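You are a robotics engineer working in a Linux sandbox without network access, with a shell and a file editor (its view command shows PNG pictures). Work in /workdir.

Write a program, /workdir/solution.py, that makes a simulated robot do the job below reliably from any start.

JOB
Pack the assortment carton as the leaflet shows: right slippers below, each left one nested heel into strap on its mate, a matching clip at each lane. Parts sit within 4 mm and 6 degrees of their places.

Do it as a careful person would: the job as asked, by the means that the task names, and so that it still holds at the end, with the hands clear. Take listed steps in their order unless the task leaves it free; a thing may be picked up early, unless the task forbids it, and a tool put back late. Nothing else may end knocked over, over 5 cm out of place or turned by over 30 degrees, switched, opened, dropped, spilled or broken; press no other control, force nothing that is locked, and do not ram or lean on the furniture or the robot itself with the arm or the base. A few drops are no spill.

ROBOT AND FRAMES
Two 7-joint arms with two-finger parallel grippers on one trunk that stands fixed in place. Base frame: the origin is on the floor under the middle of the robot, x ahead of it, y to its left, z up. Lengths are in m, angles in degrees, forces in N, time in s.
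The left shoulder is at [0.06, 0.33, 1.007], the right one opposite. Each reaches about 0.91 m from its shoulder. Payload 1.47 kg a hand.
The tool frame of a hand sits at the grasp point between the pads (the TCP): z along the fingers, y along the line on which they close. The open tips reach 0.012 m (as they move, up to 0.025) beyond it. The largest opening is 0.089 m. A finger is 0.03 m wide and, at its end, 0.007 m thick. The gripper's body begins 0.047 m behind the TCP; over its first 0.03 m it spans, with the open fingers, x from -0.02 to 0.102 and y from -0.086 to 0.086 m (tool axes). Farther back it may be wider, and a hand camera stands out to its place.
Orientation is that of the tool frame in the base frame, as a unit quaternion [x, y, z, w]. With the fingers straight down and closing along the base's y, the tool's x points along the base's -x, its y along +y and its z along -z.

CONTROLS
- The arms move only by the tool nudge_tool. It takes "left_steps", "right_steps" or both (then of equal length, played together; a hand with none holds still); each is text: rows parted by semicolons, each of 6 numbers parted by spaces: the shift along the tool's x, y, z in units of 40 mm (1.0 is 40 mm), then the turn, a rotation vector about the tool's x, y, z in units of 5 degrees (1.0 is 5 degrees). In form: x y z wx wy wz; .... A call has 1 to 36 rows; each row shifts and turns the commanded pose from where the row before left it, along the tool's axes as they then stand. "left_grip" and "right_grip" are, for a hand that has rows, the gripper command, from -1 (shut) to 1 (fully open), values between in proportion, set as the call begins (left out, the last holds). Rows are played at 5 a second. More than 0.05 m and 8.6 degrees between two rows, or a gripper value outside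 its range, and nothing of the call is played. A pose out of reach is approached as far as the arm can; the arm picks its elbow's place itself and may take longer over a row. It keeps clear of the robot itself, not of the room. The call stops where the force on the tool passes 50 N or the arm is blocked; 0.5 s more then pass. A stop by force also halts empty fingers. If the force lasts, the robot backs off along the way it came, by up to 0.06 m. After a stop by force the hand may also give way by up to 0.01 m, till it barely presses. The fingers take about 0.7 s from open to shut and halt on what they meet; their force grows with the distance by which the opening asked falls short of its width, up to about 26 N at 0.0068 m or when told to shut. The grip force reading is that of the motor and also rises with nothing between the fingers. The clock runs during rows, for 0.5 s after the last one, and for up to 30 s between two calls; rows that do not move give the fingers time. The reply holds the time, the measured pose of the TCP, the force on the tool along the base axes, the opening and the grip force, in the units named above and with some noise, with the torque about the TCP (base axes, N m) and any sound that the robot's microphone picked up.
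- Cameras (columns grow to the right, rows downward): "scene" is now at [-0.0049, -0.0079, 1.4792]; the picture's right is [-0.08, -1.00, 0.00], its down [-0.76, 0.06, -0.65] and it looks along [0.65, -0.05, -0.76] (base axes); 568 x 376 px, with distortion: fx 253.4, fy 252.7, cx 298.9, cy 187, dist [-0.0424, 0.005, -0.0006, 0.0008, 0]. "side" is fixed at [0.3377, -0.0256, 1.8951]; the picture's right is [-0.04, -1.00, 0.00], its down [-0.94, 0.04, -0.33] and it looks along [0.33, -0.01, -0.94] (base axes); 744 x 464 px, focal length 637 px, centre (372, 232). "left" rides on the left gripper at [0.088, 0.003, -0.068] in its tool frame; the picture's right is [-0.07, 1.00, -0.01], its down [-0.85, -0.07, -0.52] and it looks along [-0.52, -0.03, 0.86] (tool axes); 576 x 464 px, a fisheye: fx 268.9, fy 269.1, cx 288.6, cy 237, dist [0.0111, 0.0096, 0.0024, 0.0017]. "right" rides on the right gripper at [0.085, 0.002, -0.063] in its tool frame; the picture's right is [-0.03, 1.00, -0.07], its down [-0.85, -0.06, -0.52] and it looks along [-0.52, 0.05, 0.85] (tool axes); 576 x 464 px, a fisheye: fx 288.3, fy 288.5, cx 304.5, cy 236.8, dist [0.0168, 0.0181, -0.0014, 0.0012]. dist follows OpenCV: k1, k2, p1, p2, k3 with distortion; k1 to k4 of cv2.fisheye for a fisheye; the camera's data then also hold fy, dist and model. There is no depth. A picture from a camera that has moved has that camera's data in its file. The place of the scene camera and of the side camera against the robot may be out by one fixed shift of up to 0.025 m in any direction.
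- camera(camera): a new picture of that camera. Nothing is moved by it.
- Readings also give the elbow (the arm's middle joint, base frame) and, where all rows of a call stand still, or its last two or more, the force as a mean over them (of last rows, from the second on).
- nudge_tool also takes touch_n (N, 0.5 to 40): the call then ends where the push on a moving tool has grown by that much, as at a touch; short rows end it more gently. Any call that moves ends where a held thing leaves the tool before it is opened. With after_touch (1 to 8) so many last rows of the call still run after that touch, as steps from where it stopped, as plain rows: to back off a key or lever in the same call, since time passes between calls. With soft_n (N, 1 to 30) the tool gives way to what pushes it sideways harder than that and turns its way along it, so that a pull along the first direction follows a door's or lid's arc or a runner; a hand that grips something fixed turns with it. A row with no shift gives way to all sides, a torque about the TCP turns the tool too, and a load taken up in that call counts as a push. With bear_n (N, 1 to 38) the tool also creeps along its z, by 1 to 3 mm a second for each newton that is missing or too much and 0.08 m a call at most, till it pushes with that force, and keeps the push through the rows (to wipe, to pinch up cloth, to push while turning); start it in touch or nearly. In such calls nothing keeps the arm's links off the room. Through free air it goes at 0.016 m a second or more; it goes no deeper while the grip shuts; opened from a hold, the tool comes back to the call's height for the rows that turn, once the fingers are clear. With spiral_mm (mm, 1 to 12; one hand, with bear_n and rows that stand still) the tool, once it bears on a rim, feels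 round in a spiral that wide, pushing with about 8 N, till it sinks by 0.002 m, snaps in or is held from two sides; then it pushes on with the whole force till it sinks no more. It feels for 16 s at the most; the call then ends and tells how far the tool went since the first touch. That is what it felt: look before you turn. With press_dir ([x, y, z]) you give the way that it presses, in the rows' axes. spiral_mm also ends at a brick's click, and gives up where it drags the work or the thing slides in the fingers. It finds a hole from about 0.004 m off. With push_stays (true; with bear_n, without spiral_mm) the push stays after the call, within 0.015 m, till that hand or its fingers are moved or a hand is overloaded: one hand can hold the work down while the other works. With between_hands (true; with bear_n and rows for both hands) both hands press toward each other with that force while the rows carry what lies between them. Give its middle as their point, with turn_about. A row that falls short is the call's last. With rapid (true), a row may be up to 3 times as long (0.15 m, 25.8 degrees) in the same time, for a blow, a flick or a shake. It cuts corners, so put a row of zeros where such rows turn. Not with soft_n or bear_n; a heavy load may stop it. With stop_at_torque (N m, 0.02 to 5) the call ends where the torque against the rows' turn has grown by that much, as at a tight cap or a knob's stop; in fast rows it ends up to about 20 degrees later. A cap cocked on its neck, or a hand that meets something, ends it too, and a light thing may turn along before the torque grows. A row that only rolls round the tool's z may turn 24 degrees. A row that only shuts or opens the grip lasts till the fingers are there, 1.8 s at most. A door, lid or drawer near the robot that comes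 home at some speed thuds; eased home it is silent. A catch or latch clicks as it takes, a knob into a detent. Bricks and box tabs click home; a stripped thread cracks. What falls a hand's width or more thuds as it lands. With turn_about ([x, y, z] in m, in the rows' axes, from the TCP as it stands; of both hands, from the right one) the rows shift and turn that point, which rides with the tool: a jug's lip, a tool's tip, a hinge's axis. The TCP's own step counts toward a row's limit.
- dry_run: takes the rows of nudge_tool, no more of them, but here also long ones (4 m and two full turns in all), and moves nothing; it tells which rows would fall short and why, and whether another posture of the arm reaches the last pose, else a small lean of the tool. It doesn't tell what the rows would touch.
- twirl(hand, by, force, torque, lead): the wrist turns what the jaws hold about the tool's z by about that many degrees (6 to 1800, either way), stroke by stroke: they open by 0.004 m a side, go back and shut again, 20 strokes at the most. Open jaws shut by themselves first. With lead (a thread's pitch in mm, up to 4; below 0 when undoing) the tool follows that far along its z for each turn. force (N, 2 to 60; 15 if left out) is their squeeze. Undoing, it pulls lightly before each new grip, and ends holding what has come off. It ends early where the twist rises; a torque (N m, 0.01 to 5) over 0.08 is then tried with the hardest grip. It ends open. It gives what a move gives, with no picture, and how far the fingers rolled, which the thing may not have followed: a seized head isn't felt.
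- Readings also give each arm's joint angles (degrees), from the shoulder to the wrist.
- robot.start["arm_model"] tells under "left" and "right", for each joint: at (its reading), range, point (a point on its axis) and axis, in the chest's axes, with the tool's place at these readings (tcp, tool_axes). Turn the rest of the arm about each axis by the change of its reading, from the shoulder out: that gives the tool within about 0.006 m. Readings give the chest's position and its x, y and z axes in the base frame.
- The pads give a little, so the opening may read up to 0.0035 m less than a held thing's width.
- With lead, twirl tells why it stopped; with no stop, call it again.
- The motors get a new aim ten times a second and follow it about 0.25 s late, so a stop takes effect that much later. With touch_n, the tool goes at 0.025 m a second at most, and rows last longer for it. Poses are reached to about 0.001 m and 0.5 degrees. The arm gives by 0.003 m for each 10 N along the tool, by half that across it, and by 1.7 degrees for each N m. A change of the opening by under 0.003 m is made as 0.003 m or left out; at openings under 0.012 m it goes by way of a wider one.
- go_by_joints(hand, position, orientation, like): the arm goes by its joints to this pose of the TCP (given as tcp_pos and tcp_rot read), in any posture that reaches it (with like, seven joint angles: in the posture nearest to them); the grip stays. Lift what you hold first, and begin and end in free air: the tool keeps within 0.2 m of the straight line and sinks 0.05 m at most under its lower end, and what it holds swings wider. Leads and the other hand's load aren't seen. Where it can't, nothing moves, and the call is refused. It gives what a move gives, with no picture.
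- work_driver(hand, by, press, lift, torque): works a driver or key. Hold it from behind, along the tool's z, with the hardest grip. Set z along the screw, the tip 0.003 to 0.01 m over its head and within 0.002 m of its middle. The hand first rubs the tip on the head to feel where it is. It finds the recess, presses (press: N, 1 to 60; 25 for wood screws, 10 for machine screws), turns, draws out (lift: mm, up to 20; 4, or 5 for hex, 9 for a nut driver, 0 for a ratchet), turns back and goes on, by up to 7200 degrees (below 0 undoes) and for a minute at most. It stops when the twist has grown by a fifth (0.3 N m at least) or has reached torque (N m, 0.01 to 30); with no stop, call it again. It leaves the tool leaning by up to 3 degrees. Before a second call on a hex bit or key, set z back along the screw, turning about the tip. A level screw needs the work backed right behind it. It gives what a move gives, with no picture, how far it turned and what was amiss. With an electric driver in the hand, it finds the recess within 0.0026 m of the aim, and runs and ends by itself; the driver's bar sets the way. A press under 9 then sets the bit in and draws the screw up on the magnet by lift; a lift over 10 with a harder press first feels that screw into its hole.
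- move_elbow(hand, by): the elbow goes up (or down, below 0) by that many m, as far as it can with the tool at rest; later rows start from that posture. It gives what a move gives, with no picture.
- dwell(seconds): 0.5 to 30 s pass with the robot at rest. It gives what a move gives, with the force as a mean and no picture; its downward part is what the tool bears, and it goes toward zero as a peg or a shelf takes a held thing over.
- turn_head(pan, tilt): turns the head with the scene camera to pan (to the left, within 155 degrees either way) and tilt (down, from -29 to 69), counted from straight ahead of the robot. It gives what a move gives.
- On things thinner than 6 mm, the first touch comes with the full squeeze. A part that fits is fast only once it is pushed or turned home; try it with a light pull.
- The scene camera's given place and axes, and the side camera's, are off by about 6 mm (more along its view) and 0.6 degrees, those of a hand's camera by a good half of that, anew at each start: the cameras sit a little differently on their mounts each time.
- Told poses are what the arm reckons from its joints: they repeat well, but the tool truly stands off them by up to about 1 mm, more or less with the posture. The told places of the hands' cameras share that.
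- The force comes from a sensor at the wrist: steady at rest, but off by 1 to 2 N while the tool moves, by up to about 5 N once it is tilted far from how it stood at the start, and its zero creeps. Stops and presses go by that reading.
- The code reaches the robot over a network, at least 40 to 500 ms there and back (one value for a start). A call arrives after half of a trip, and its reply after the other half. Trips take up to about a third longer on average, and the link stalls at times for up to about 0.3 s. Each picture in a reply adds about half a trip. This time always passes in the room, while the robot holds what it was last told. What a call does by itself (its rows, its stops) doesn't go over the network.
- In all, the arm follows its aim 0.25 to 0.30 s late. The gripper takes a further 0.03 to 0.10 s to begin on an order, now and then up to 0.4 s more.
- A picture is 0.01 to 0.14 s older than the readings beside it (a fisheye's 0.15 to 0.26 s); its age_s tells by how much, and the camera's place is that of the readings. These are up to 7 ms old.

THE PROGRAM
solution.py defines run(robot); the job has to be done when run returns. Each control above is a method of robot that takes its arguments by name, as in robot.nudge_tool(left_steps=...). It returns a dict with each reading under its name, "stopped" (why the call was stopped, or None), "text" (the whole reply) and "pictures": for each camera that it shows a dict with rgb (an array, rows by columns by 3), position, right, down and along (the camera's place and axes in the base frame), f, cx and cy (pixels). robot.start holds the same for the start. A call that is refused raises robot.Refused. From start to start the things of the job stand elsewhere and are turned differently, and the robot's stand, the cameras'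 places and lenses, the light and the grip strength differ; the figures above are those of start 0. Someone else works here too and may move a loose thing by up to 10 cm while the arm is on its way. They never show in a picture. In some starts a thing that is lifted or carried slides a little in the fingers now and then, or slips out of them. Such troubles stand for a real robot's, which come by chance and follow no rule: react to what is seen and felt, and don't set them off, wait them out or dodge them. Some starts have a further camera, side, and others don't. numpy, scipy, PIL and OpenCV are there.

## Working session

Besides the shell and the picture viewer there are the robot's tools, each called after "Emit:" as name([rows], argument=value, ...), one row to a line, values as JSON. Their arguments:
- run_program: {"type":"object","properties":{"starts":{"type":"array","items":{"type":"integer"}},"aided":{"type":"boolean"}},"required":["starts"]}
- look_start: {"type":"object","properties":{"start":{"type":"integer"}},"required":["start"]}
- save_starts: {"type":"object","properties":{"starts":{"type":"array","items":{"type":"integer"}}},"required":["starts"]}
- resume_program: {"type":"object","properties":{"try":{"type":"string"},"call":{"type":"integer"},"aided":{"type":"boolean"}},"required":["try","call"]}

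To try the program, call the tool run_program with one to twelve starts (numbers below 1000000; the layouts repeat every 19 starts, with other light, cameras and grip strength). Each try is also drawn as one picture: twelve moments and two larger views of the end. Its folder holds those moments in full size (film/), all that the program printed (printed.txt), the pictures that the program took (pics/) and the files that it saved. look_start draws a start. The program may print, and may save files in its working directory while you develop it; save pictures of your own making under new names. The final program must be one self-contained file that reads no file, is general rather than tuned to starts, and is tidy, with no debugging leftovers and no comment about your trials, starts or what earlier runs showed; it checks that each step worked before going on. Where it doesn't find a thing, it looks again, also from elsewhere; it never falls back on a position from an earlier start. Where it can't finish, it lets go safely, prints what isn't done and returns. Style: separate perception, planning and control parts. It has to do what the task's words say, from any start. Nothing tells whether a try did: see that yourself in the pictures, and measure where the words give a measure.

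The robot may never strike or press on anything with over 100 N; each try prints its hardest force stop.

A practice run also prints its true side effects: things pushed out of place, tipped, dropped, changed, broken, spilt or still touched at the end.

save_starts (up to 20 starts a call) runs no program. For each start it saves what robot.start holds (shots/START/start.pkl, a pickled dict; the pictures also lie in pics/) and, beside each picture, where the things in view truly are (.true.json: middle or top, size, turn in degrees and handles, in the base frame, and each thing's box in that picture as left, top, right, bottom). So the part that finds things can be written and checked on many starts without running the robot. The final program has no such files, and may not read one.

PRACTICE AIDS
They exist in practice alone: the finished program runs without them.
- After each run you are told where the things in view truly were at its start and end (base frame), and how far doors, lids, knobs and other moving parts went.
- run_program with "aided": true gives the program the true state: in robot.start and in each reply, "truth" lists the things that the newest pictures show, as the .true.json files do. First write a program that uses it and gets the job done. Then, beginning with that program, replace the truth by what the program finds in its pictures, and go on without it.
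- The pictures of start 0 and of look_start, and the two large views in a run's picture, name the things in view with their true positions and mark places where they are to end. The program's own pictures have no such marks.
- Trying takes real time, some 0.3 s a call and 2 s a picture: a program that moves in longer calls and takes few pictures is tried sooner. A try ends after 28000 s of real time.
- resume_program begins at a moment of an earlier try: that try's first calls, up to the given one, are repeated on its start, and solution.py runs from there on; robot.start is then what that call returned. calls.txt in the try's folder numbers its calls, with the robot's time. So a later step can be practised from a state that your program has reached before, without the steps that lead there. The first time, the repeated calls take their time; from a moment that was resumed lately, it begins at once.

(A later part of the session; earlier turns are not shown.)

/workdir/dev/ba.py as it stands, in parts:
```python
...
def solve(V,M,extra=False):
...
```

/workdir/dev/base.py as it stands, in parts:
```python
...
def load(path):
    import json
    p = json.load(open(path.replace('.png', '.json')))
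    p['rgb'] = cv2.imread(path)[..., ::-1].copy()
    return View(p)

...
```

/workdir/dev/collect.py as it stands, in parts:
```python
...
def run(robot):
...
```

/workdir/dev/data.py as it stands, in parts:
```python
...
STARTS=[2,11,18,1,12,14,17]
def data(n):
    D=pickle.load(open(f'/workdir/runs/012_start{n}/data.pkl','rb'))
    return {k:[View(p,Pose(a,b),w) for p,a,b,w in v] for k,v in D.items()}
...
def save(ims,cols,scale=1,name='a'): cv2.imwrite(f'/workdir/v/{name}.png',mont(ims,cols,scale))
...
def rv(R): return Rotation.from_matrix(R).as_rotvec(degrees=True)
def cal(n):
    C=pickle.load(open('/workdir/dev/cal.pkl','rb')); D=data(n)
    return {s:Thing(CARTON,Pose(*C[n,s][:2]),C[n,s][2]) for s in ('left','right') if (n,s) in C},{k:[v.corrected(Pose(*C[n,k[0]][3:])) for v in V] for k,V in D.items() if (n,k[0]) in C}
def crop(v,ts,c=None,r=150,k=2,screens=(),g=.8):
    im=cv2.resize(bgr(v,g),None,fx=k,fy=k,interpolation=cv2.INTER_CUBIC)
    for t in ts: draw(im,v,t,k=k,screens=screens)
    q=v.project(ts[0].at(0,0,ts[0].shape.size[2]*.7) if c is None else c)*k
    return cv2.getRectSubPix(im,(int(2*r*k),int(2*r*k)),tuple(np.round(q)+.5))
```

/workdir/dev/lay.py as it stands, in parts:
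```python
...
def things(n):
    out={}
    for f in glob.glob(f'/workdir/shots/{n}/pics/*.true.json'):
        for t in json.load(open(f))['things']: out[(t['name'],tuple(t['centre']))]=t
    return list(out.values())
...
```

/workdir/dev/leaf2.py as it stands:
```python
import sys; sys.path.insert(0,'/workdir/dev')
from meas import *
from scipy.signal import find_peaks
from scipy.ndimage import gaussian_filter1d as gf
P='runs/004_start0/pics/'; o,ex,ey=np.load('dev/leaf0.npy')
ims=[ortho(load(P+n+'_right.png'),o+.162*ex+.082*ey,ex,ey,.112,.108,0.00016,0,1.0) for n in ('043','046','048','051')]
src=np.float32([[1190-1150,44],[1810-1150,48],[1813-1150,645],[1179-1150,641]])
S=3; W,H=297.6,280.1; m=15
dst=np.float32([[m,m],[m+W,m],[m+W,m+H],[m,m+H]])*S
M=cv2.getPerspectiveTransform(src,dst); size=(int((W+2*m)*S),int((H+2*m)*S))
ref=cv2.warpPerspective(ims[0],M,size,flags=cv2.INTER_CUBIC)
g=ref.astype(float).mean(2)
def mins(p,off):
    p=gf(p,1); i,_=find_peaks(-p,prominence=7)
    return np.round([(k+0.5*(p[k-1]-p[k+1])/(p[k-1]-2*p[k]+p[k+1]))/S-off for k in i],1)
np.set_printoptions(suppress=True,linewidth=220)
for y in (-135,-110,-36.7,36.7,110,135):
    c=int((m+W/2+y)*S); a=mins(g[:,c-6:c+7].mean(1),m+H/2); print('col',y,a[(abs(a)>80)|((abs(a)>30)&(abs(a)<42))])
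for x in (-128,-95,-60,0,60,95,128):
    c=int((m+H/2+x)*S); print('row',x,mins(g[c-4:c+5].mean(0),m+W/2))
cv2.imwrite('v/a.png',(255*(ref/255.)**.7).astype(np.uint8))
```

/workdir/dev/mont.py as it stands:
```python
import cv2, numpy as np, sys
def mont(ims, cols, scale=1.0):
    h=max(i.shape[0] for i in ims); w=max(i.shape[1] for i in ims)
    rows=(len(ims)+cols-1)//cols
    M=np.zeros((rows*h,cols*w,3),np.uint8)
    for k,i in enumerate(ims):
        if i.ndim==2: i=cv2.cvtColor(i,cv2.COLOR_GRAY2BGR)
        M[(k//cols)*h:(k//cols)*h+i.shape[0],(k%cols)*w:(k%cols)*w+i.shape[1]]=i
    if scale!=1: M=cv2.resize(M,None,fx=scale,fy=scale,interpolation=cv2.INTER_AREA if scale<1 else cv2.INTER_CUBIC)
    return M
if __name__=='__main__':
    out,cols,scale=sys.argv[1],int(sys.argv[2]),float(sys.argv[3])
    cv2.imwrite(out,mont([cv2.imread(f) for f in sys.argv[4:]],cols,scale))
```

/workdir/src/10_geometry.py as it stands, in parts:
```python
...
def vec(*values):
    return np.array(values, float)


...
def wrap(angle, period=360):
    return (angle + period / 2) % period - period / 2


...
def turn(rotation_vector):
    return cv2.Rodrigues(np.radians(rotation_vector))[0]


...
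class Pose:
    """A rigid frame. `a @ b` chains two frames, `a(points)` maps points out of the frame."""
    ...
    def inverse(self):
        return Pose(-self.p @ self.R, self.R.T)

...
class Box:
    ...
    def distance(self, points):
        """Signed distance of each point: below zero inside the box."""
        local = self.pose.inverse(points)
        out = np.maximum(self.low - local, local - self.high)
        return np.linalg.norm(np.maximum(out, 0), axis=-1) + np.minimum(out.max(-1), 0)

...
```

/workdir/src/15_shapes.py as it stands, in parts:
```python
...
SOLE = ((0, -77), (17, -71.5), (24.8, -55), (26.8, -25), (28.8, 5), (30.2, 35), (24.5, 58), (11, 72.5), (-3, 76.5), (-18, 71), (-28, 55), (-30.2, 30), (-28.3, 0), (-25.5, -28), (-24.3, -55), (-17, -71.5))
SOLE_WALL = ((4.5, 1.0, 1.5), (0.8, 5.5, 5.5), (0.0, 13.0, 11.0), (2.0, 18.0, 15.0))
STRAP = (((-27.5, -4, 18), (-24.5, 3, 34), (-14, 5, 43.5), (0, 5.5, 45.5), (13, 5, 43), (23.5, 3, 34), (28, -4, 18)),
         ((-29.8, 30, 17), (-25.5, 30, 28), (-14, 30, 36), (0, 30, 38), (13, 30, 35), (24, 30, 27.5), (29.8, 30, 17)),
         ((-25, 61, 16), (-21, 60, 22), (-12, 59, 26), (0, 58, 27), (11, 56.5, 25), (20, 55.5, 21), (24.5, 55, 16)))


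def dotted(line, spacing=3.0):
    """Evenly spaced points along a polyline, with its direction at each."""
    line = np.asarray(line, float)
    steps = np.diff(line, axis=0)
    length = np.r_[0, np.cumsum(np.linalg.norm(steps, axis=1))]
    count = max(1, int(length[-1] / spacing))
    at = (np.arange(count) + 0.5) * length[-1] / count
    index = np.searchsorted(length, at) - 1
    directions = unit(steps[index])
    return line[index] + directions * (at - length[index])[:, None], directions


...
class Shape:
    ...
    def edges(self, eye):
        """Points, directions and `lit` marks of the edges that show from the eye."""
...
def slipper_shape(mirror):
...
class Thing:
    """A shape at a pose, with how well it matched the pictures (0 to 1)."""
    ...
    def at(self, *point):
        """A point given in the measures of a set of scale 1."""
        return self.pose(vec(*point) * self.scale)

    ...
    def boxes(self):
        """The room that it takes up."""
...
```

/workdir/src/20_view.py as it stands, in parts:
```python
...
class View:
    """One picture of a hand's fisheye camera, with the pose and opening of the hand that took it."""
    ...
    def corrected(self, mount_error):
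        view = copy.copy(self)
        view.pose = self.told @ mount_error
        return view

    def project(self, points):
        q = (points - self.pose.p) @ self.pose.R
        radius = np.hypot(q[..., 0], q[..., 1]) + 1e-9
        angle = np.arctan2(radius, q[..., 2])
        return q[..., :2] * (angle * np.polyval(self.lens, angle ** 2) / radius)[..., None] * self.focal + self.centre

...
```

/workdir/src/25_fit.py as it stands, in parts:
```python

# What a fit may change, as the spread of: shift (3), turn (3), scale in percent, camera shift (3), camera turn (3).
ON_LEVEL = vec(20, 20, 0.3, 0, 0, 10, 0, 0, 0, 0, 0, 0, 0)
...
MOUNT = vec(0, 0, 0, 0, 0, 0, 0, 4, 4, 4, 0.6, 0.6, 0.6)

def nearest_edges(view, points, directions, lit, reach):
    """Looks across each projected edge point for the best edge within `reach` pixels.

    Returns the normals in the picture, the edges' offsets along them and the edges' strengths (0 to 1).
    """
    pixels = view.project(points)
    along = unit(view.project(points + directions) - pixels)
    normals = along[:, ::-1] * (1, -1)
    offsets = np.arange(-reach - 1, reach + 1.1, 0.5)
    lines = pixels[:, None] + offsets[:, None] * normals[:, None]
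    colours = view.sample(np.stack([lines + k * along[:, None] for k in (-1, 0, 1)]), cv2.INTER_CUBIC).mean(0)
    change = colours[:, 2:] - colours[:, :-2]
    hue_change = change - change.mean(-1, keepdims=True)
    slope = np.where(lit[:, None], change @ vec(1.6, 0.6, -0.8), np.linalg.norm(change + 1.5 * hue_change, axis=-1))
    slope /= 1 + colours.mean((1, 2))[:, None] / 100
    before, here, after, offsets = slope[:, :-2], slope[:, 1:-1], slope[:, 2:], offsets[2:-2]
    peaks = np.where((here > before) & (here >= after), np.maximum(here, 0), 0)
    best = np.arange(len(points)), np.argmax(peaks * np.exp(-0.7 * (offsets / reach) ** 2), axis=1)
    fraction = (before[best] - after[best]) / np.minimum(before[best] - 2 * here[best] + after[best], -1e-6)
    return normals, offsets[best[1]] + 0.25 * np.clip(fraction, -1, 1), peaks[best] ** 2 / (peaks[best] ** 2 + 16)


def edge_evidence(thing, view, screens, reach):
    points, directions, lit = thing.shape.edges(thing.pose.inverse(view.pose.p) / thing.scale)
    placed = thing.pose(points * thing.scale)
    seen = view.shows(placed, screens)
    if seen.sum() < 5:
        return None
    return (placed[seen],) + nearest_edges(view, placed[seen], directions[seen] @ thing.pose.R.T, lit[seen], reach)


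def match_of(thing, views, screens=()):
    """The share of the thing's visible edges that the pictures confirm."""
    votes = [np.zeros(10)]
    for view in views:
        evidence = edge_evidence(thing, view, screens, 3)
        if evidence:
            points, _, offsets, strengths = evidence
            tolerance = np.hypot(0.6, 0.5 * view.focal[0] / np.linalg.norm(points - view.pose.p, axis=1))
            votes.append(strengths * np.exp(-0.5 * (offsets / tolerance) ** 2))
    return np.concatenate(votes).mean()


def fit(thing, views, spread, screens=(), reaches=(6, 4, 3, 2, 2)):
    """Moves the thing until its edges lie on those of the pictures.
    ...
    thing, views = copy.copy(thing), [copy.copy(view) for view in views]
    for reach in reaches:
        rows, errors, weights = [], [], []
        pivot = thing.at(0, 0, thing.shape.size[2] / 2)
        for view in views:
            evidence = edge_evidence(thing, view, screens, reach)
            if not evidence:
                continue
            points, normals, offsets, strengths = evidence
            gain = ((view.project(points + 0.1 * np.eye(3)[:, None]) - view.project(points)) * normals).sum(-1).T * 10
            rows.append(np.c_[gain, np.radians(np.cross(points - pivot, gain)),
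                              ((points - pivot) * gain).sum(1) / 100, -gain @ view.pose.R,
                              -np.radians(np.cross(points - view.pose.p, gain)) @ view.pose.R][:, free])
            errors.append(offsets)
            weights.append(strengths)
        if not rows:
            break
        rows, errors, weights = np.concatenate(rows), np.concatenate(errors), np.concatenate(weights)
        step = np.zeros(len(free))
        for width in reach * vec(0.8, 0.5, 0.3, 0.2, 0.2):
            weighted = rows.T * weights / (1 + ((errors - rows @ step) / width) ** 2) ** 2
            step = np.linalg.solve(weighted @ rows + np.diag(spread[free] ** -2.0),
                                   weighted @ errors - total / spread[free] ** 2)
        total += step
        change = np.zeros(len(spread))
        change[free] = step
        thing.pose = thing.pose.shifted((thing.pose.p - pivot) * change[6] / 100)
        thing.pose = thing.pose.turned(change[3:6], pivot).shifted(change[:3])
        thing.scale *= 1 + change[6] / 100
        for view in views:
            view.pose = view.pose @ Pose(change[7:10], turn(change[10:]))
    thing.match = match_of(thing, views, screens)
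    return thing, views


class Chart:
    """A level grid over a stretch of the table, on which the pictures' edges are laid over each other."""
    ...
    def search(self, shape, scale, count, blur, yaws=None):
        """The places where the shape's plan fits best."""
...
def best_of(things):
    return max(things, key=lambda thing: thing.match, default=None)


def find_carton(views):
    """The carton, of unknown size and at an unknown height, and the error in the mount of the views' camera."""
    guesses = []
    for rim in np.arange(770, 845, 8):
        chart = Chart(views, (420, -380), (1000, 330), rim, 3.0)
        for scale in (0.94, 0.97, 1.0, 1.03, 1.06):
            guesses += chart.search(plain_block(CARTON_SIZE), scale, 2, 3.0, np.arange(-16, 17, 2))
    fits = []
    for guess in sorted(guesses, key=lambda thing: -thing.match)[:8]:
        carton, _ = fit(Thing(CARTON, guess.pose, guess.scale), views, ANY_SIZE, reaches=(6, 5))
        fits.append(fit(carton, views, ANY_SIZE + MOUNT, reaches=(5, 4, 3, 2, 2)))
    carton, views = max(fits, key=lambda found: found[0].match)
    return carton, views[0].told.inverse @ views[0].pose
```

```bash
cd /workdir && python - <<'E'
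import re
p='src/25_fit.py'; s=open(p).read()
a=s.index('# What a fit'); b=s.index('def nearest_edges')
s=s[:a]+'''def freedom(shift=(0, 0, 0), turns=(0, 0, 0), percent=0, mount_shift=0, mount_turn=0):
    """The spreads of what a fit may change. The last is that of the blur which widens light faces, in pixels."""
    return np.r_[shift, turns, percent, [mount_shift] * 3, [mount_turn] * 3, 0.2]


ON_LEVEL = freedom((20, 20, 0.1), (0, 0, 10))
UPRIGHT = freedom((20, 20, 5), (0, 0, 10))
ANY_POSE = freedom((20, 20, 5), (5, 5, 10))
ANY_SIZE = freedom((20, 20, 20), (0, 0, 10), 5)
WITH_MOUNT = freedom((20, 20, 20), (0, 0, 10), 5, 4, 0.6)
MOUNT_ONLY = freedom((0.1, 0.1, 0.1), (0, 0, 0.1), 0, 4, 0.6)


'''+s[b:]
s=s.replace("return (placed[seen],) + nearest_edges(view, placed[seen], directions[seen] @ thing.pose.R.T, lit[seen], reach)",
"placed, directions, lit = placed[seen], directions[seen] @ thing.pose.R.T, lit[seen]\n    return (placed, lit) + nearest_edges(view, placed, directions, lit, reach)")
s=s.replace("points, _, offsets, strengths = evidence","points, _, _, offsets, strengths = evidence").replace("points, normals, offsets, strengths = evidence","points, lit, normals, offsets, strengths = evidence")
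s=s.replace("@ view.pose.R][:, free])","@ view.pose.R, lit][:, free])").replace("total += step\n","total[:-1] += step[:-1]\n").replace("turn(change[10:])","turn(change[10:13])").replace("ANY_SIZE + MOUNT, reaches=(5, 4, 3, 2, 2)","WITH_MOUNT, reaches=(5, 4, 3, 3, 2, 2)")
open(p,'w').write(s)
E
cd dev; cat > t1.py <<'E'
from data import *
C={}
for n in STARTS:
    D=data(n); T=things(n); e=[t for t in T if 'piece' in t['name']][0]
    F={s:find_carton(D[s,'cal']) for s in ('right','left') if s=='left' or n not in (1,14)}
    c=Thing(CARTON,Pose(np.mean([f[0].pose.p for f in F.values()],0),yaw=np.mean([f[0].pose.yaw for f in F.values()])),np.mean([f[0].scale for f in F.values()]))
    for s,(c0,m0) in F.items():
        k,V=fit(c,[v.corrected(m0) for v in D[s,'cal']],MOUNT_ONLY,reaches=(3,2,2)); m=V[0].told.inverse@V[0].pose; C[n,s]=(k.pose.p,k.pose.R,k.scale,m.p,m.R)
        print(n,s[0],k.pose.p,'%.2f s%.4f %.4f m%.2f'%(k.pose.yaw,c0.scale,k.scale,k.match),m.p-m0.p,'true z',e['foot_top_z'][0],'s%.3f'%(e['size'][0]/.29))
pickle.dump(C,open('cal.pkl','wb'))
E
python t1.py
cat > slipfit.py <<'E'
from data import *
import data as M
from scipy.optimize import least_squares
c,D=cal(2); v=D['right','cal'][0]; mount=v.hand.inverse@v.told
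d=np.load('../runs/004_start2/d_right.npy'); err=Pose(d[:3]*1e3,turn(np.degrees(d[3:]))); print('BA',err.p,np.degrees(d[3:]),'carton',(v.told.inverse@v.pose).p,rv((v.told.inverse@v.pose).R))
def loadv(f,err,mount,w=89):
    p=json.load(open(f.replace('.png','.json'))); p['rgb']=cv2.imread(f)[...,::-1].copy(); u=View(p,None,w); u.hand=u.told@mount.inverse; return u.corrected(err)
V=[loadv(f,err,mount) for f in sorted(glob.glob('../runs/004_start2/pics/*_right.png'))[1:25]]
def setp(x):
    M.SOLE=x[:32].reshape(16,2); M.SOLE_WALL=x[32:44].reshape(4,3); M.STRAP=x[44:].reshape(3,7,3); return M.slipper_shape(1)
x0=np.r_[np.ravel(SOLE),np.ravel(SOLE_WALL),np.ravel(STRAP)]; x=x0.copy()
allp=lambda s: np.concatenate(list(s.solids))
t=Thing(RIGHT_SLIPPER,Pose((507,-512,739.5),yaw=-17),1.028)
from scipy.spatial import cKDTree
for it in range(8):
    t.shape=setp(x); t,_=fit(t,V,ON_LEVEL); A=allp(t.shape)
    J=np.stack([(allp(setp(x+e*.01))-A)/.01 for e in np.eye(len(x))],-1); tree=cKDTree(A); rows=[];er=[];W=[]
    sil=copy.copy(t); sil.shape=copy.copy(t.shape); sil.shape.creases=t.shape.creases[::2]
    for v in V:
        P,_,N,o,w=edge_evidence(sil,v,(),4); g=((v.project(P+0.1*np.eye(3)[:,None])-v.project(P))*N).sum(-1).T*10
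        dd,i=tree.query(t.pose.inverse(P)/t.scale,k=3); ww=1/(dd+.3); ww/=ww.sum(1,keepdims=True)
        rows.append(np.einsum('ni,nk,nkij->nj',g@t.pose.R,ww,J[i])); er.append(o); W.append(w)
    rows,er,W=map(np.concatenate,(rows,er,W)); W=W/(1+(er/1.2)**2)**2
    lam=np.full(len(x),1.5); lam[38]=1e4
    x=x+np.linalg.solve((rows.T*W)@rows+np.diag(lam+2),(rows.T*W)@er-lam*(x-x0))
    print(t.pose.p,t.pose.yaw,t.match,np.median(abs(er)),A.min(0),A.max(0))
np.save('slip.npy',x); t.shape=setp(x)
save([crop(v,[t],c=t.at(0,0,20),r=170,k=1.4) for v in V[::3]],4)
E
python slipfit.py
```

```text
2 r [ 693.8  -109.69  739.52] -6.12 s1.0329 1.0313 m0.82 [-0.07 -0.11  0.57] true z 0.74 s1.028
2 l [ 693.64 -109.58  739.42] -5.91 s1.0298 1.0313 m0.89 [ 0.09  0.15 -0.57] true z 0.74 s1.028
11 r [686.71 -71.81 732.65] -3.58 s0.9784 0.9762 m0.76 [ 0.05 -0.01  0.56] true z 0.732 s0.972
11 l [686.55 -71.86 732.61] -3.57 s0.9739 0.9762 m0.83 [-0.06 -0.14 -0.56] true z 0.732 s0.972
18 r [684.73 -67.54 735.04] -5.44 s1.0024 1.0021 m0.92 [ 0.08 -0.03  0.4 ] true z 0.735 s1.003
18 l [684.54 -67.63 734.89] -5.37 s1.0018 1.0021 m0.81 [-0.04  0.28 -0.41] true z 0.735 s1.003
1 l [683.11 -69.38 736.56] -5.41 s0.9856 0.9856 m0.86 [ 0.04  0.03 -0.  ] true z 0.736 s0.983
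12 r [699.5   41.77 742.99] 3.34 s0.9887 0.9922 m0.91 [ 0.05 -0.3  -0.58] true z 0.744 s0.990
12 l [699.87  41.52 743.07] 3.67 s0.9957 0.9922 m0.74 [-0.16  0.25  0.63] true z 0.744 s0.990
14 l [689.69 -30.16 745.6 ] -1.79 s1.0093 1.0093 m0.83 [-0.01  0.   -0.  ] true z 0.746 s1.014
17 r [ 708.33 -106.3   735.31] -7.72 s0.9875 0.9857 m0.87 [ 0.17 -0.16  0.75] true z 0.735 s0.990
17 l [ 708.49 -106.24  735.35] -7.83 s0.9838 0.9857 m0.81 [ 0.11  0.08 -0.81] true z 0.735 s0.990
BA [-0.93  1.91  0.56] [-0.05  0.36 -0.37] carton [-1.04  1.35  0.52] [-0.01  0.24 -0.14]
[ 506.96 -511.84  740.01] -17.15913701359343 0.47422352372766957 1.0852511047987905 [-30.2 -77.    1. ] [30.27 76.5  45.5 ]
[ 507.05 -511.85  740.21] -17.016405829387374 0.6340212286830568 0.6349944504890217 [-30.15 -76.95   0.55] [30.3  76.15 45.58]
[ 507.12 -511.87  740.19] -17.001094652593306 0.6917169117239746 0.5080527046235772 [-30.15 -76.93  -0.13] [30.35 75.85 45.64]
[ 507.16 -511.84  740.1 ] -16.9649874668123 0.7142936713590503 0.4513425563298504 [-30.22 -76.94  -0.95] [30.39 75.74 45.67]
[ 507.19 -511.8   740.05] -16.928578110102166 0.7188515326927133 0.439555339458369 [-30.26 -76.98  -0.99] [30.41 75.68 45.75]
[ 507.22 -511.75  740.  ] -16.8895342121228 0.7232616136387402 0.4369059253507548 [-30.33 -77.05  -0.78] [30.43 75.65 45.83]
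[ 507.26 -511.71  739.98] -16.865919921948173 0.7259479368067675 0.43113860691564787 [-30.38 -77.12  -0.63] [30.48 75.63 45.89]
[ 507.3  -511.67  739.96] -16.837598884545923 0.7275151513199221 0.4226223089666654 [-30.41 -77.19  -0.52] [30.5  75.6  45.94]
```

View /workdir/v/a.png

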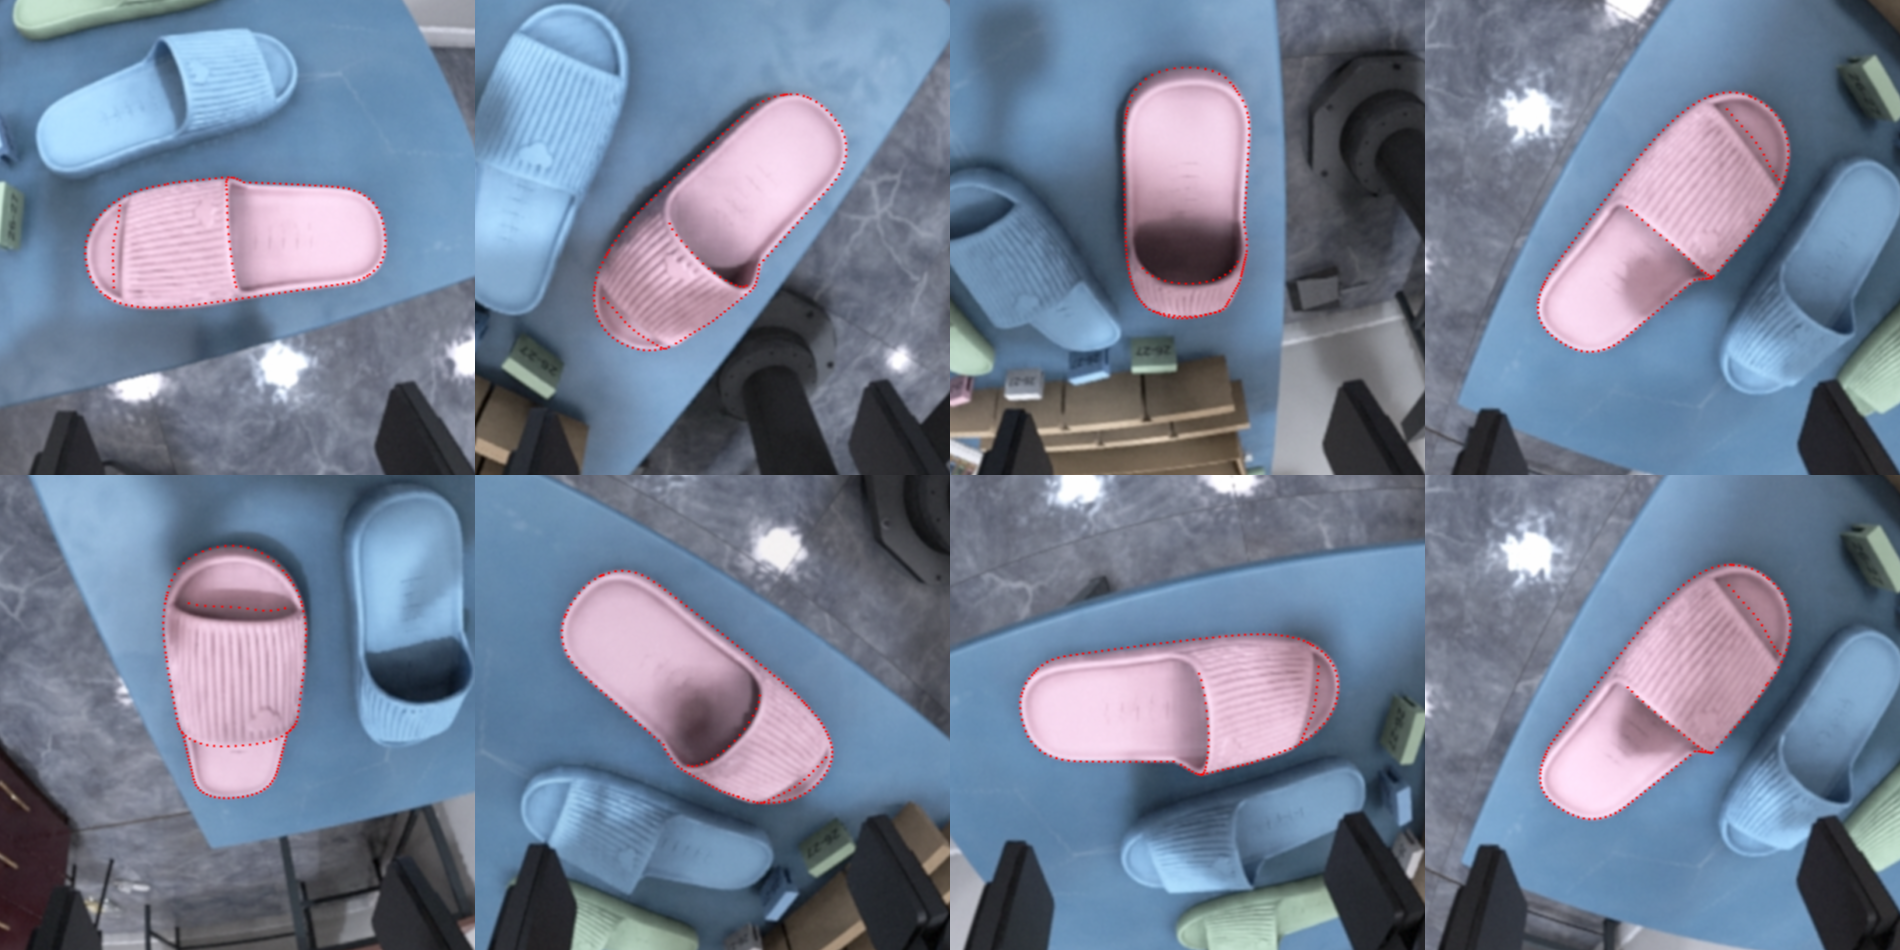

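```bash
cd /workdir && python - <<'E'
p='src/15_shapes.py'; s=open(p).read()
s=s.replace("((-25, 61, 16), (-21, 60, 22), (-12, 59, 26), (0, 58, 27), (11, 56.5, 25), (20, 55.5, 21), (24.5, 55, 16))","((-26, 58, 16), (-22, 55.5, 23), (-12, 54, 27), (0, 53, 28), (11, 51.5, 26), (21, 50.5, 22), (26, 51, 16))")
open(p,'w').write(s)
p='src/25_fit.py'; s=open(p).read()
s=s.replace("freedom((0.1, 0.1, 0.1), (0, 0, 0.1), 0, 4, 0.6)","freedom(mount_shift=4, mount_turn=0.6)")
open(p,'w').write(s)
E
cd dev; sed -i 's/range(8)/range(5)/' slipfit.py; cat >> slipfit.py <<'E'
f=lambda a: '('+', '.join(f(b) for b in a)+')' if np.ndim(a) else '%.1f'%(round(a,1)+0)
import textwrap
s=open('../src/15_shapes.py').read(); a=s.index('SOLE = '); b=s.index('\n\n\ndef dotted')
def wrapd(name,items,per): return name+' = ('+(',\n'+' '*(len(name)+4)).join(', '.join(items[i:i+per]) for i in range(0,len(items),per))+')'
arch=lambda r: '('+', '.join(map(f,r[:4]))+',\n          '+', '.join(map(f,r[4:]))+')'
new=wrapd('SOLE',[f(r) for r in M.SOLE],6)+'\nSOLE_WALL = '+f(M.SOLE_WALL)+'\n'+wrapd('STRAP',[arch(r) for r in M.STRAP],1); print(new)
open('../src/15_shapes.py','w').write(s[:a]+new+s[b:])
ims=[crop(v,[t],c=t.at(0,0,20),r=166,k=1.4) for v in V[9:15:3]]
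import subprocess; subprocess.run('cd ..; python dev/leaf2.py >/dev/null',shell=True); im=cv2.imread('../v/a.png')
for k,y in enumerate((110.1,36.7,-36.7,-110.1)):
  for m,sg in ((1,1),(-1,-1)):
    P=M.slipper_shape(m).edges(vec(0,0,1e4))[0]; P=Pose((sg*(30,31,32,33)[k],y,0),yaw=-90*sg)(P)
    for q in P: cv2.circle(im,(int((15+148.8-q[1])*3*16),int((15+140.05+.1-q[0]*121/121.45)*3*16)),12,(0,0,255),-1,cv2.LINE_AA,4)
cv2.imwrite('../v/a.png',np.hstack([im[:928],np.vstack(ims)[:928]]))
E
python slipfit.py
```

```text
BA [-0.93  1.91  0.56] [-0.05  0.36 -0.37] carton [-1.04  1.35  0.52] [-0.01  0.24 -0.14]
[ 507.1  -511.45  740.26] -17.214668282670218 0.5306530414784693 0.9720623702410846 [-30.2 -77.    1. ] [30.27 76.5  45.5 ]
[ 507.19 -511.48  740.46] -17.08931111210593 0.6824186705566064 0.5747228125184075 [-30.16 -77.1    0.95] [30.26 75.94 45.54]
[ 507.29 -511.48  740.46] -17.03479422426707 0.7394549900295426 0.45219554225791764 [-30.16 -77.18   0.83] [30.26 75.56 45.51]
[ 507.34 -511.46  740.43] -16.998838834749517 0.7597951331377404 0.41111146093915485 [-30.27 -77.27   0.68] [30.32 75.44 45.49]
[ 507.38 -511.42  740.39] -16.969768361508407 0.7584818452525808 0.40946072420139584 [-30.3  -77.34   0.56] [30.34 75.37 45.5 ]
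SOLE = ((0.1, -77.4), (16.6, -72.2), (24.7, -54.4), (26.0, -25.2), (29.4, 4.7), (29.9, 34.9),
        (24.0, 58.2), (11.0, 71.8), (-3.1, 75.3), (-18.2, 70.5), (-27.9, 55.6), (-30.3, 29.7),
        (-27.6, 0.2), (-23.7, -28.0), (-24.7, -54.5), (-16.7, -72.5))
SOLE_WALL = ((4.8, 0.4, 2.4), (0.2, 2.9, 4.1), (0.0, 14.1, 11.5), (0.5, 17.2, 15.3))
STRAP = (((-27.3, -3.8, 18.2), (-25.0, 2.9, 34.7), (-14.2, 4.7, 43.6), (-0.1, 5.5, 45.5),
          (13.6, 4.9, 43.1), (24.1, 3.6, 34.4), (28.1, -4.3, 18.6)),
         ((-29.6, 30.0, 17.0), (-25.4, 29.8, 27.6), (-13.6, 29.6, 34.8), (-0.1, 29.8, 37.5),
          (12.7, 29.4, 33.5), (24.0, 30.0, 27.3), (29.0, 30.0, 16.8)),
         ((-26.5, 57.8, 15.9), (-22.3, 55.5, 23.3), (-11.9, 53.9, 27.3), (0.0, 52.6, 28.0),
          (11.0, 51.7, 26.6), (21.5, 50.8, 22.5), (25.9, 51.0, 16.2)))
```

View /workdir/v/a.png

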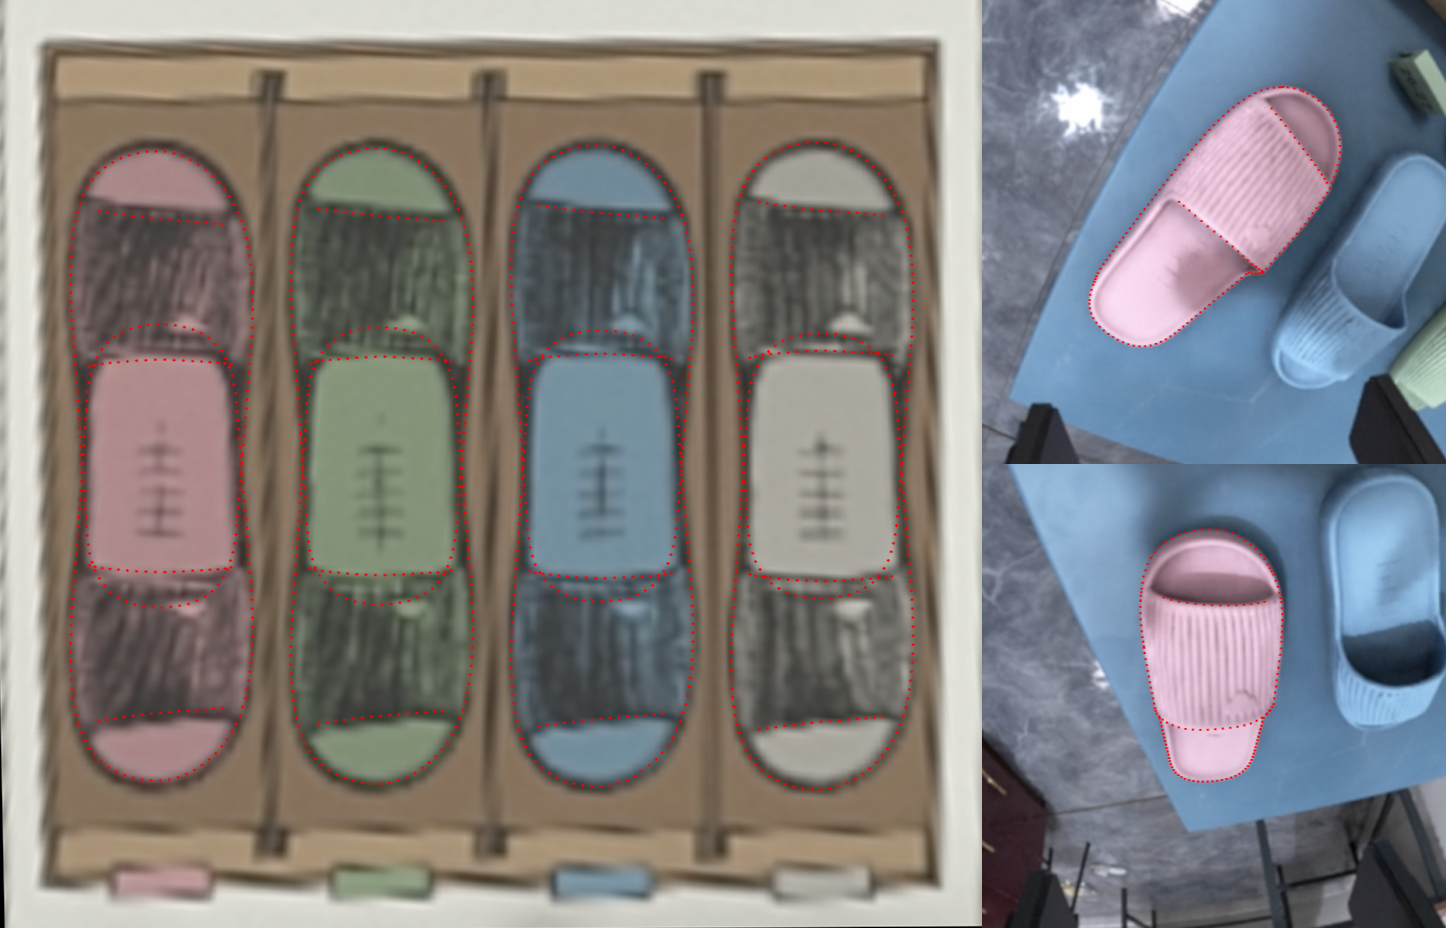

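```bash
cd /workdir; cat > src/30_find.py <<'E'


def overlap(a, b):
    """Whether two things would stand in each other."""
    core = np.array([a.at(*(t * a.shape.size * (a.shape.size == a.shape.size.max())) + Z * a.shape.size[2] / 4)
                     for t in np.linspace(-0.4, 0.4, 17)])
    return any(box.distance(core).min() < min(a.shape.size) / 4 + 2 for box in b.boxes())


def find_things(shapes, views, low, high, floors, scale, others, tries):
    """Things of these shapes that stand upright on one of the floor heights between `low` and `high`, best first."""
    shape, guesses, fits = shapes[0], [], []
    cell = 1.5 if shape is CLIP else 2.0 if shape.lit else 3.0
    margin = shape.size.max() * 0.55
    screens = [box for thing in others for box in thing.boxes()]
    for floor in floors:
        chart = Chart(views, vec(*low) - margin, vec(*high) + margin, floor + shape.plan[0][0, 2] * scale, cell)
        guesses += chart.search(shape, scale, 12 * tries, cell * 0.8)
    kept = []
    for guess in sorted(guesses, key=lambda thing: -thing.match):
        if len(kept) < tries and not any(overlap(guess, thing) for thing in others + kept):
            kept.append(guess)
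    for guess in kept:
        poses = [guess.pose @ Pose(yaw=yaw) for yaw in range(0, shape.period, 180)]
        fits.append(best_of(fit(Thing(kind, pose, scale), views, ON_LEVEL, screens)[0]
                            for kind in shapes for pose in poses))
        fits[-1].g = guess.match
    found = []
    for thing in sorted(fits, key=lambda thing: -thing.match):
        if not any(overlap(thing, other) for other in others + found):
            found.append(thing)
    return found
E
cd dev; python t1.py > /dev/null; cat >> data.py <<'E'
NAMES={END_PIECE:'piece',DIVIDER:'divider',RIGHT_SLIPPER:'right-foot',LEFT_SLIPPER:'left-foot',CLIP:'clip'}
def judge(f,T):
    key='slipper' if 'foot' in NAMES[f.shape] else NAMES[f.shape]; c=f.at(0,0,f.shape.size[2]/2)
    t=min([t for t in T if key in t['name']],key=lambda t:np.linalg.norm(vec(*t['centre'])*1e3-c),default=None)
    if t is None or np.linalg.norm(vec(*t['centre'])*1e3-c)>25: return None,'?%.2f(%d,%d)'%(f.match,c[0],c[1])
    e=(c-vec(*t['centre'])*1e3)@f.pose.R
    return t,'%.2f[%.1f %.1f %.1f|%.1f]%s'%(f.match,*e,wrap(f.pose.yaw-t['yaw'],f.shape.period),'' if NAMES[f.shape] in t['name'] else 'FOOT')
E
cat > t3.py <<'E'
from data import *
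import time
for n in [int(a) for a in sys.argv[1:]] or STARTS:
    c,D=cal(n); T=things(n)
    for s in c:
        V=D[s,'side']; k=c[s]; z=k.pose.p[2]; sg=1 if s=='left' else -1; others=[k]
        ys=sorted((k.pose.p[1]+sg*150,k.pose.p[1]+sg*520))
        for shapes,fl,tr in (((RIGHT_SLIPPER,LEFT_SLIPPER),[z],6),((END_PIECE,),[z],4),((DIVIDER,),[z,z+5*k.scale],5),((CLIP,),[z],8)):
            t0=time.time(); F=find_things(shapes,V,(490,ys[0]),(950,ys[1]),fl,k.scale,others,tr); others+=[f for f in F if f.match>.45]
            print(n,s[0],NAMES[shapes[0]][:4],'%.0fs'%(time.time()-t0),*[judge(f,T)[1] for f in F if f.match>.25])
E
python t3.py
```

```text
2 l righ 1s 0.79[-0.3 1.5 0.2|0.2] 0.77[0.9 0.9 0.2|0.0] 0.74[-0.5 1.2 0.2|0.4] 0.69[-0.3 1.5 0.2|0.1] ?0.32(653,65) ?0.30(675,128)
2 l piec 3s ?0.38(722,101) ?0.35(724,130)
2 l divi 2s 0.73[0.4 -0.0 0.0|-0.2] 0.71[-0.0 0.3 -0.1|-0.0] 0.70[0.4 0.2 0.0|-0.2]
2 l clip 1s ?0.74(675,104) ?0.54(559,64) ?0.34(782,143) ?0.33(683,159) ?0.30(719,153) ?0.28(686,169)
2 r righ 1s 0.73[1.6 -0.0 0.2|0.1] 0.69[0.7 1.2 0.2|-0.5] 0.66[0.7 1.0 0.2|-0.1] 0.66[-0.4 1.2 0.2|-0.2] ?0.27(595,-306)
2 r piec 3s 0.86[-0.1 -0.5 0.2|-0.1] 0.83[0.5 0.4 0.2|-0.2]
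2 r divi 2s
2 r clip 1s ?0.78(692,-388) 0.76[-0.5 -0.5 0.4|0.7] 0.74[-0.4 -0.9 0.4|0.0] 0.72[0.4 0.5 0.4|-0.0] ?0.54(804,-295) 0.45[-0.4 9.9 0.4|0.3] ?0.28(695,-377)
11 l righ 1s 0.77[0.4 1.5 0.1|-0.3] 0.70[-0.6 0.9 0.1|0.2] 0.70[1.3 0.5 0.1|-0.0] 0.69[-1.5 1.0 0.1|0.3] ?0.30(704,168) ?0.26(719,305)
11 l piec 3s ?0.34(715,141) ?0.25(536,224)
11 l divi 2s 0.65[1.4 -0.6 0.5|0.5] ?0.61(658,191) 0.53[-0.9 2.5 5.3|-0.1]
11 l clip 1s ?0.44(664,175) ?0.44(715,122) ?0.43(671,117) ?0.40(761,190) ?0.35(816,78) ?0.31(703,183) ?0.30(698,291)
11 r righ 1s 0.76[1.8 1.8 0.1|-0.2] 0.71[0.8 0.9 0.1|0.2] 0.54[1.0 0.7 0.1|0.6] 0.51[1.4 1.7 0.1|-0.4] ?0.27(709,-268) ?0.26(549,-292)
11 r piec 3s 0.86[0.5 0.4 0.1|0.2] 0.82[-0.0 0.6 0.1|0.5]
11 r divi 2s ?0.34(603,-664)
11 r clip 1s 0.77[-1.3 -0.3 -0.2|-0.6] 0.73[-0.5 -0.6 -0.2|-0.0] ?0.72(635,-346) 0.61[1.1 0.2 -0.2|0.3] ?0.51(553,-312) ?0.47(764,-233) ?0.46(634,-336) ?0.40(544,-482)
18 l righ 1s 0.80[0.4 0.7 0.0|-0.4] 0.77[-1.3 1.6 0.0|0.3] 0.74[-0.8 1.5 -0.0|-0.0] 0.63[0.6 1.4 0.0|-0.8] ?0.31(646,120)
18 l piec 3s ?0.37(719,115) ?0.32(708,146) ?0.31(713,174)
18 l divi 2s 0.82[0.1 -0.3 -0.5|-0.0] 0.66[0.3 0.0 -0.5|-0.0] 0.64[0.2 -0.2 -0.5|-0.1]
18 l clip 0s ?0.61(553,99) ?0.47(603,162)
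18 r righ 1s 0.80[-0.4 0.9 -0.0|0.3] 0.77[1.0 0.5 -0.0|-0.5] 0.72[0.1 1.0 0.0|-0.3] 0.70[1.0 1.3 0.0|-0.8] ?0.34(650,-273)
18 r piec 3s 0.85[1.1 -0.3 -0.2|0.3] 0.83[0.4 -0.6 -0.1|0.1]
18 r divi 2s
18 r clip 1s 0.78[-0.3 0.4 -0.6|-0.7] ?0.74(669,-339) 0.69[-1.1 -0.1 -0.6|-0.6] 0.65[1.1 -0.8 -0.5|0.6] ?0.52(672,-329) 0.39[-0.3 -9.5 -0.5|-0.5] ?0.36(556,-506) ?0.29(588,-240)
1 l righ 1s 0.73[-0.1 1.7 1.2|-0.4] 0.69[-0.1 0.8 1.3|0.4] 0.66[0.3 0.8 1.2|-0.8] 0.65[0.2 -0.6 1.2|-0.5] ?0.32(802,136)
1 l piec 3s ?0.40(734,96) ?0.33(741,123) ?0.30(818,142)
1 l divi 2s ?0.89(541,-51) 0.80[1.1 0.7 0.5|0.1] 0.74[1.0 0.8 0.5|0.1] 0.71[0.9 0.7 0.5|0.1]
1 l clip 1s ?0.65(822,78) ?0.41(569,109) ?0.35(948,141) ?0.34(568,119) ?0.32(606,357)
12 l righ 1s 0.76[0.5 0.9 -0.1|0.8] 0.75[0.2 -0.3 -0.2|0.3] 0.75[0.9 0.8 -0.1|0.5] 0.75[-0.1 -0.0 -0.1|0.1] ?0.36(567,256)
12 l piec 3s ?0.38(653,219) ?0.30(651,247) ?0.28(622,276)
12 l divi 2s 0.73[-1.7 0.4 0.4|0.0] 0.71[-1.6 1.0 0.4|0.0] 0.67[-1.3 0.8 0.3|0.1]
12 l clip 1s ?0.47(569,189) ?0.44(817,204) ?0.28(816,215) ?0.27(913,277)
12 r righ 1s 0.74[0.8 -0.3 -0.1|0.1] 0.70[0.5 2.1 -0.2|-0.1] 0.69[0.6 -0.2 -0.1|0.2] 0.67[-0.5 2.7 -0.2|0.5] ?0.36(730,-194)
12 r piec 3s 0.83[0.1 1.8 -0.1|0.3] 0.74[-0.5 1.9 -0.1|-0.5]
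12 r divi 2s ?0.27(688,-190)
12 r clip 1s 0.79[1.1 -1.4 -0.6|-0.3] ?0.75(672,-260) 0.74[0.5 -0.7 -0.5|0.0] 0.73[0.4 -1.2 -0.5|0.3] ?0.62(565,-119) ?0.56(785,-192) 0.48[-0.4 8.6 -0.6|0.4] ?0.29(512,-137)
14 l righ 1s 0.77[0.3 1.4 -0.2|-0.2] 0.74[0.0 0.7 -0.2|0.2] 0.73[0.3 1.0 -0.2|0.3] 0.69[0.1 2.0 -0.2|-0.4] ?0.43(925,108) ?0.28(615,187)
14 l piec 3s ?0.33(666,232) ?0.27(660,205)
14 l divi 2s 0.78[-0.6 -0.8 0.3|0.3] 0.71[-0.6 -0.6 -0.7|0.3] 0.65[-0.6 -0.7 0.4|0.3]
14 l clip 1s ?0.43(824,131) ?0.38(939,122) ?0.38(698,174) ?0.37(600,196) ?0.35(928,154) ?0.32(824,141) ?0.28(883,119)
17 l righ 1s 0.77[-1.3 0.9 -0.0|-0.5] 0.76[-0.2 1.5 -0.0|-0.2] 0.74[-0.3 0.9 -0.0|-0.3] 0.73[-1.4 1.5 -0.0|-0.7] ?0.32(654,127)
17 l piec 3s ?0.45(709,66) ?0.33(698,97) ?0.33(720,120)
17 l divi 2s 0.73[0.5 -1.0 0.3|-0.2] 0.64[0.3 -0.5 0.3|-0.2] 0.61[0.7 -0.9 0.3|-0.2]
17 l clip 1s ?0.64(597,74) ?0.53(582,86) ?0.46(851,39) ?0.37(875,296) ?0.28(575,298) ?0.28(562,289)
17 r righ 1s 0.77[-2.7 2.0 -0.0|-0.5] 0.70[0.8 -0.3 -0.0|-0.2] 0.67[0.7 2.4 -0.0|0.5] 0.64[1.0 -1.1 -0.0|-0.1] ?0.34(609,-308) ?0.29(769,-323)
17 r piec 3s 0.67[-1.0 1.2 -0.1|-0.2] 0.66[-0.7 0.2 -0.1|-0.1]
17 r divi 2s ?0.28(1024,-535)
17 r clip 1s 0.70[0.5 -0.9 0.6|-0.5] ?0.69(709,-443) 0.69[1.4 -1.4 0.6|-0.3] 0.64[0.6 -0.7 0.6|-0.7] ?0.47(558,-512) ?0.41(811,-279) 0.30[-2.2 -11.0 0.6|-0.5] 0.26[-1.9 -10.8 0.6|-1.0]
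```

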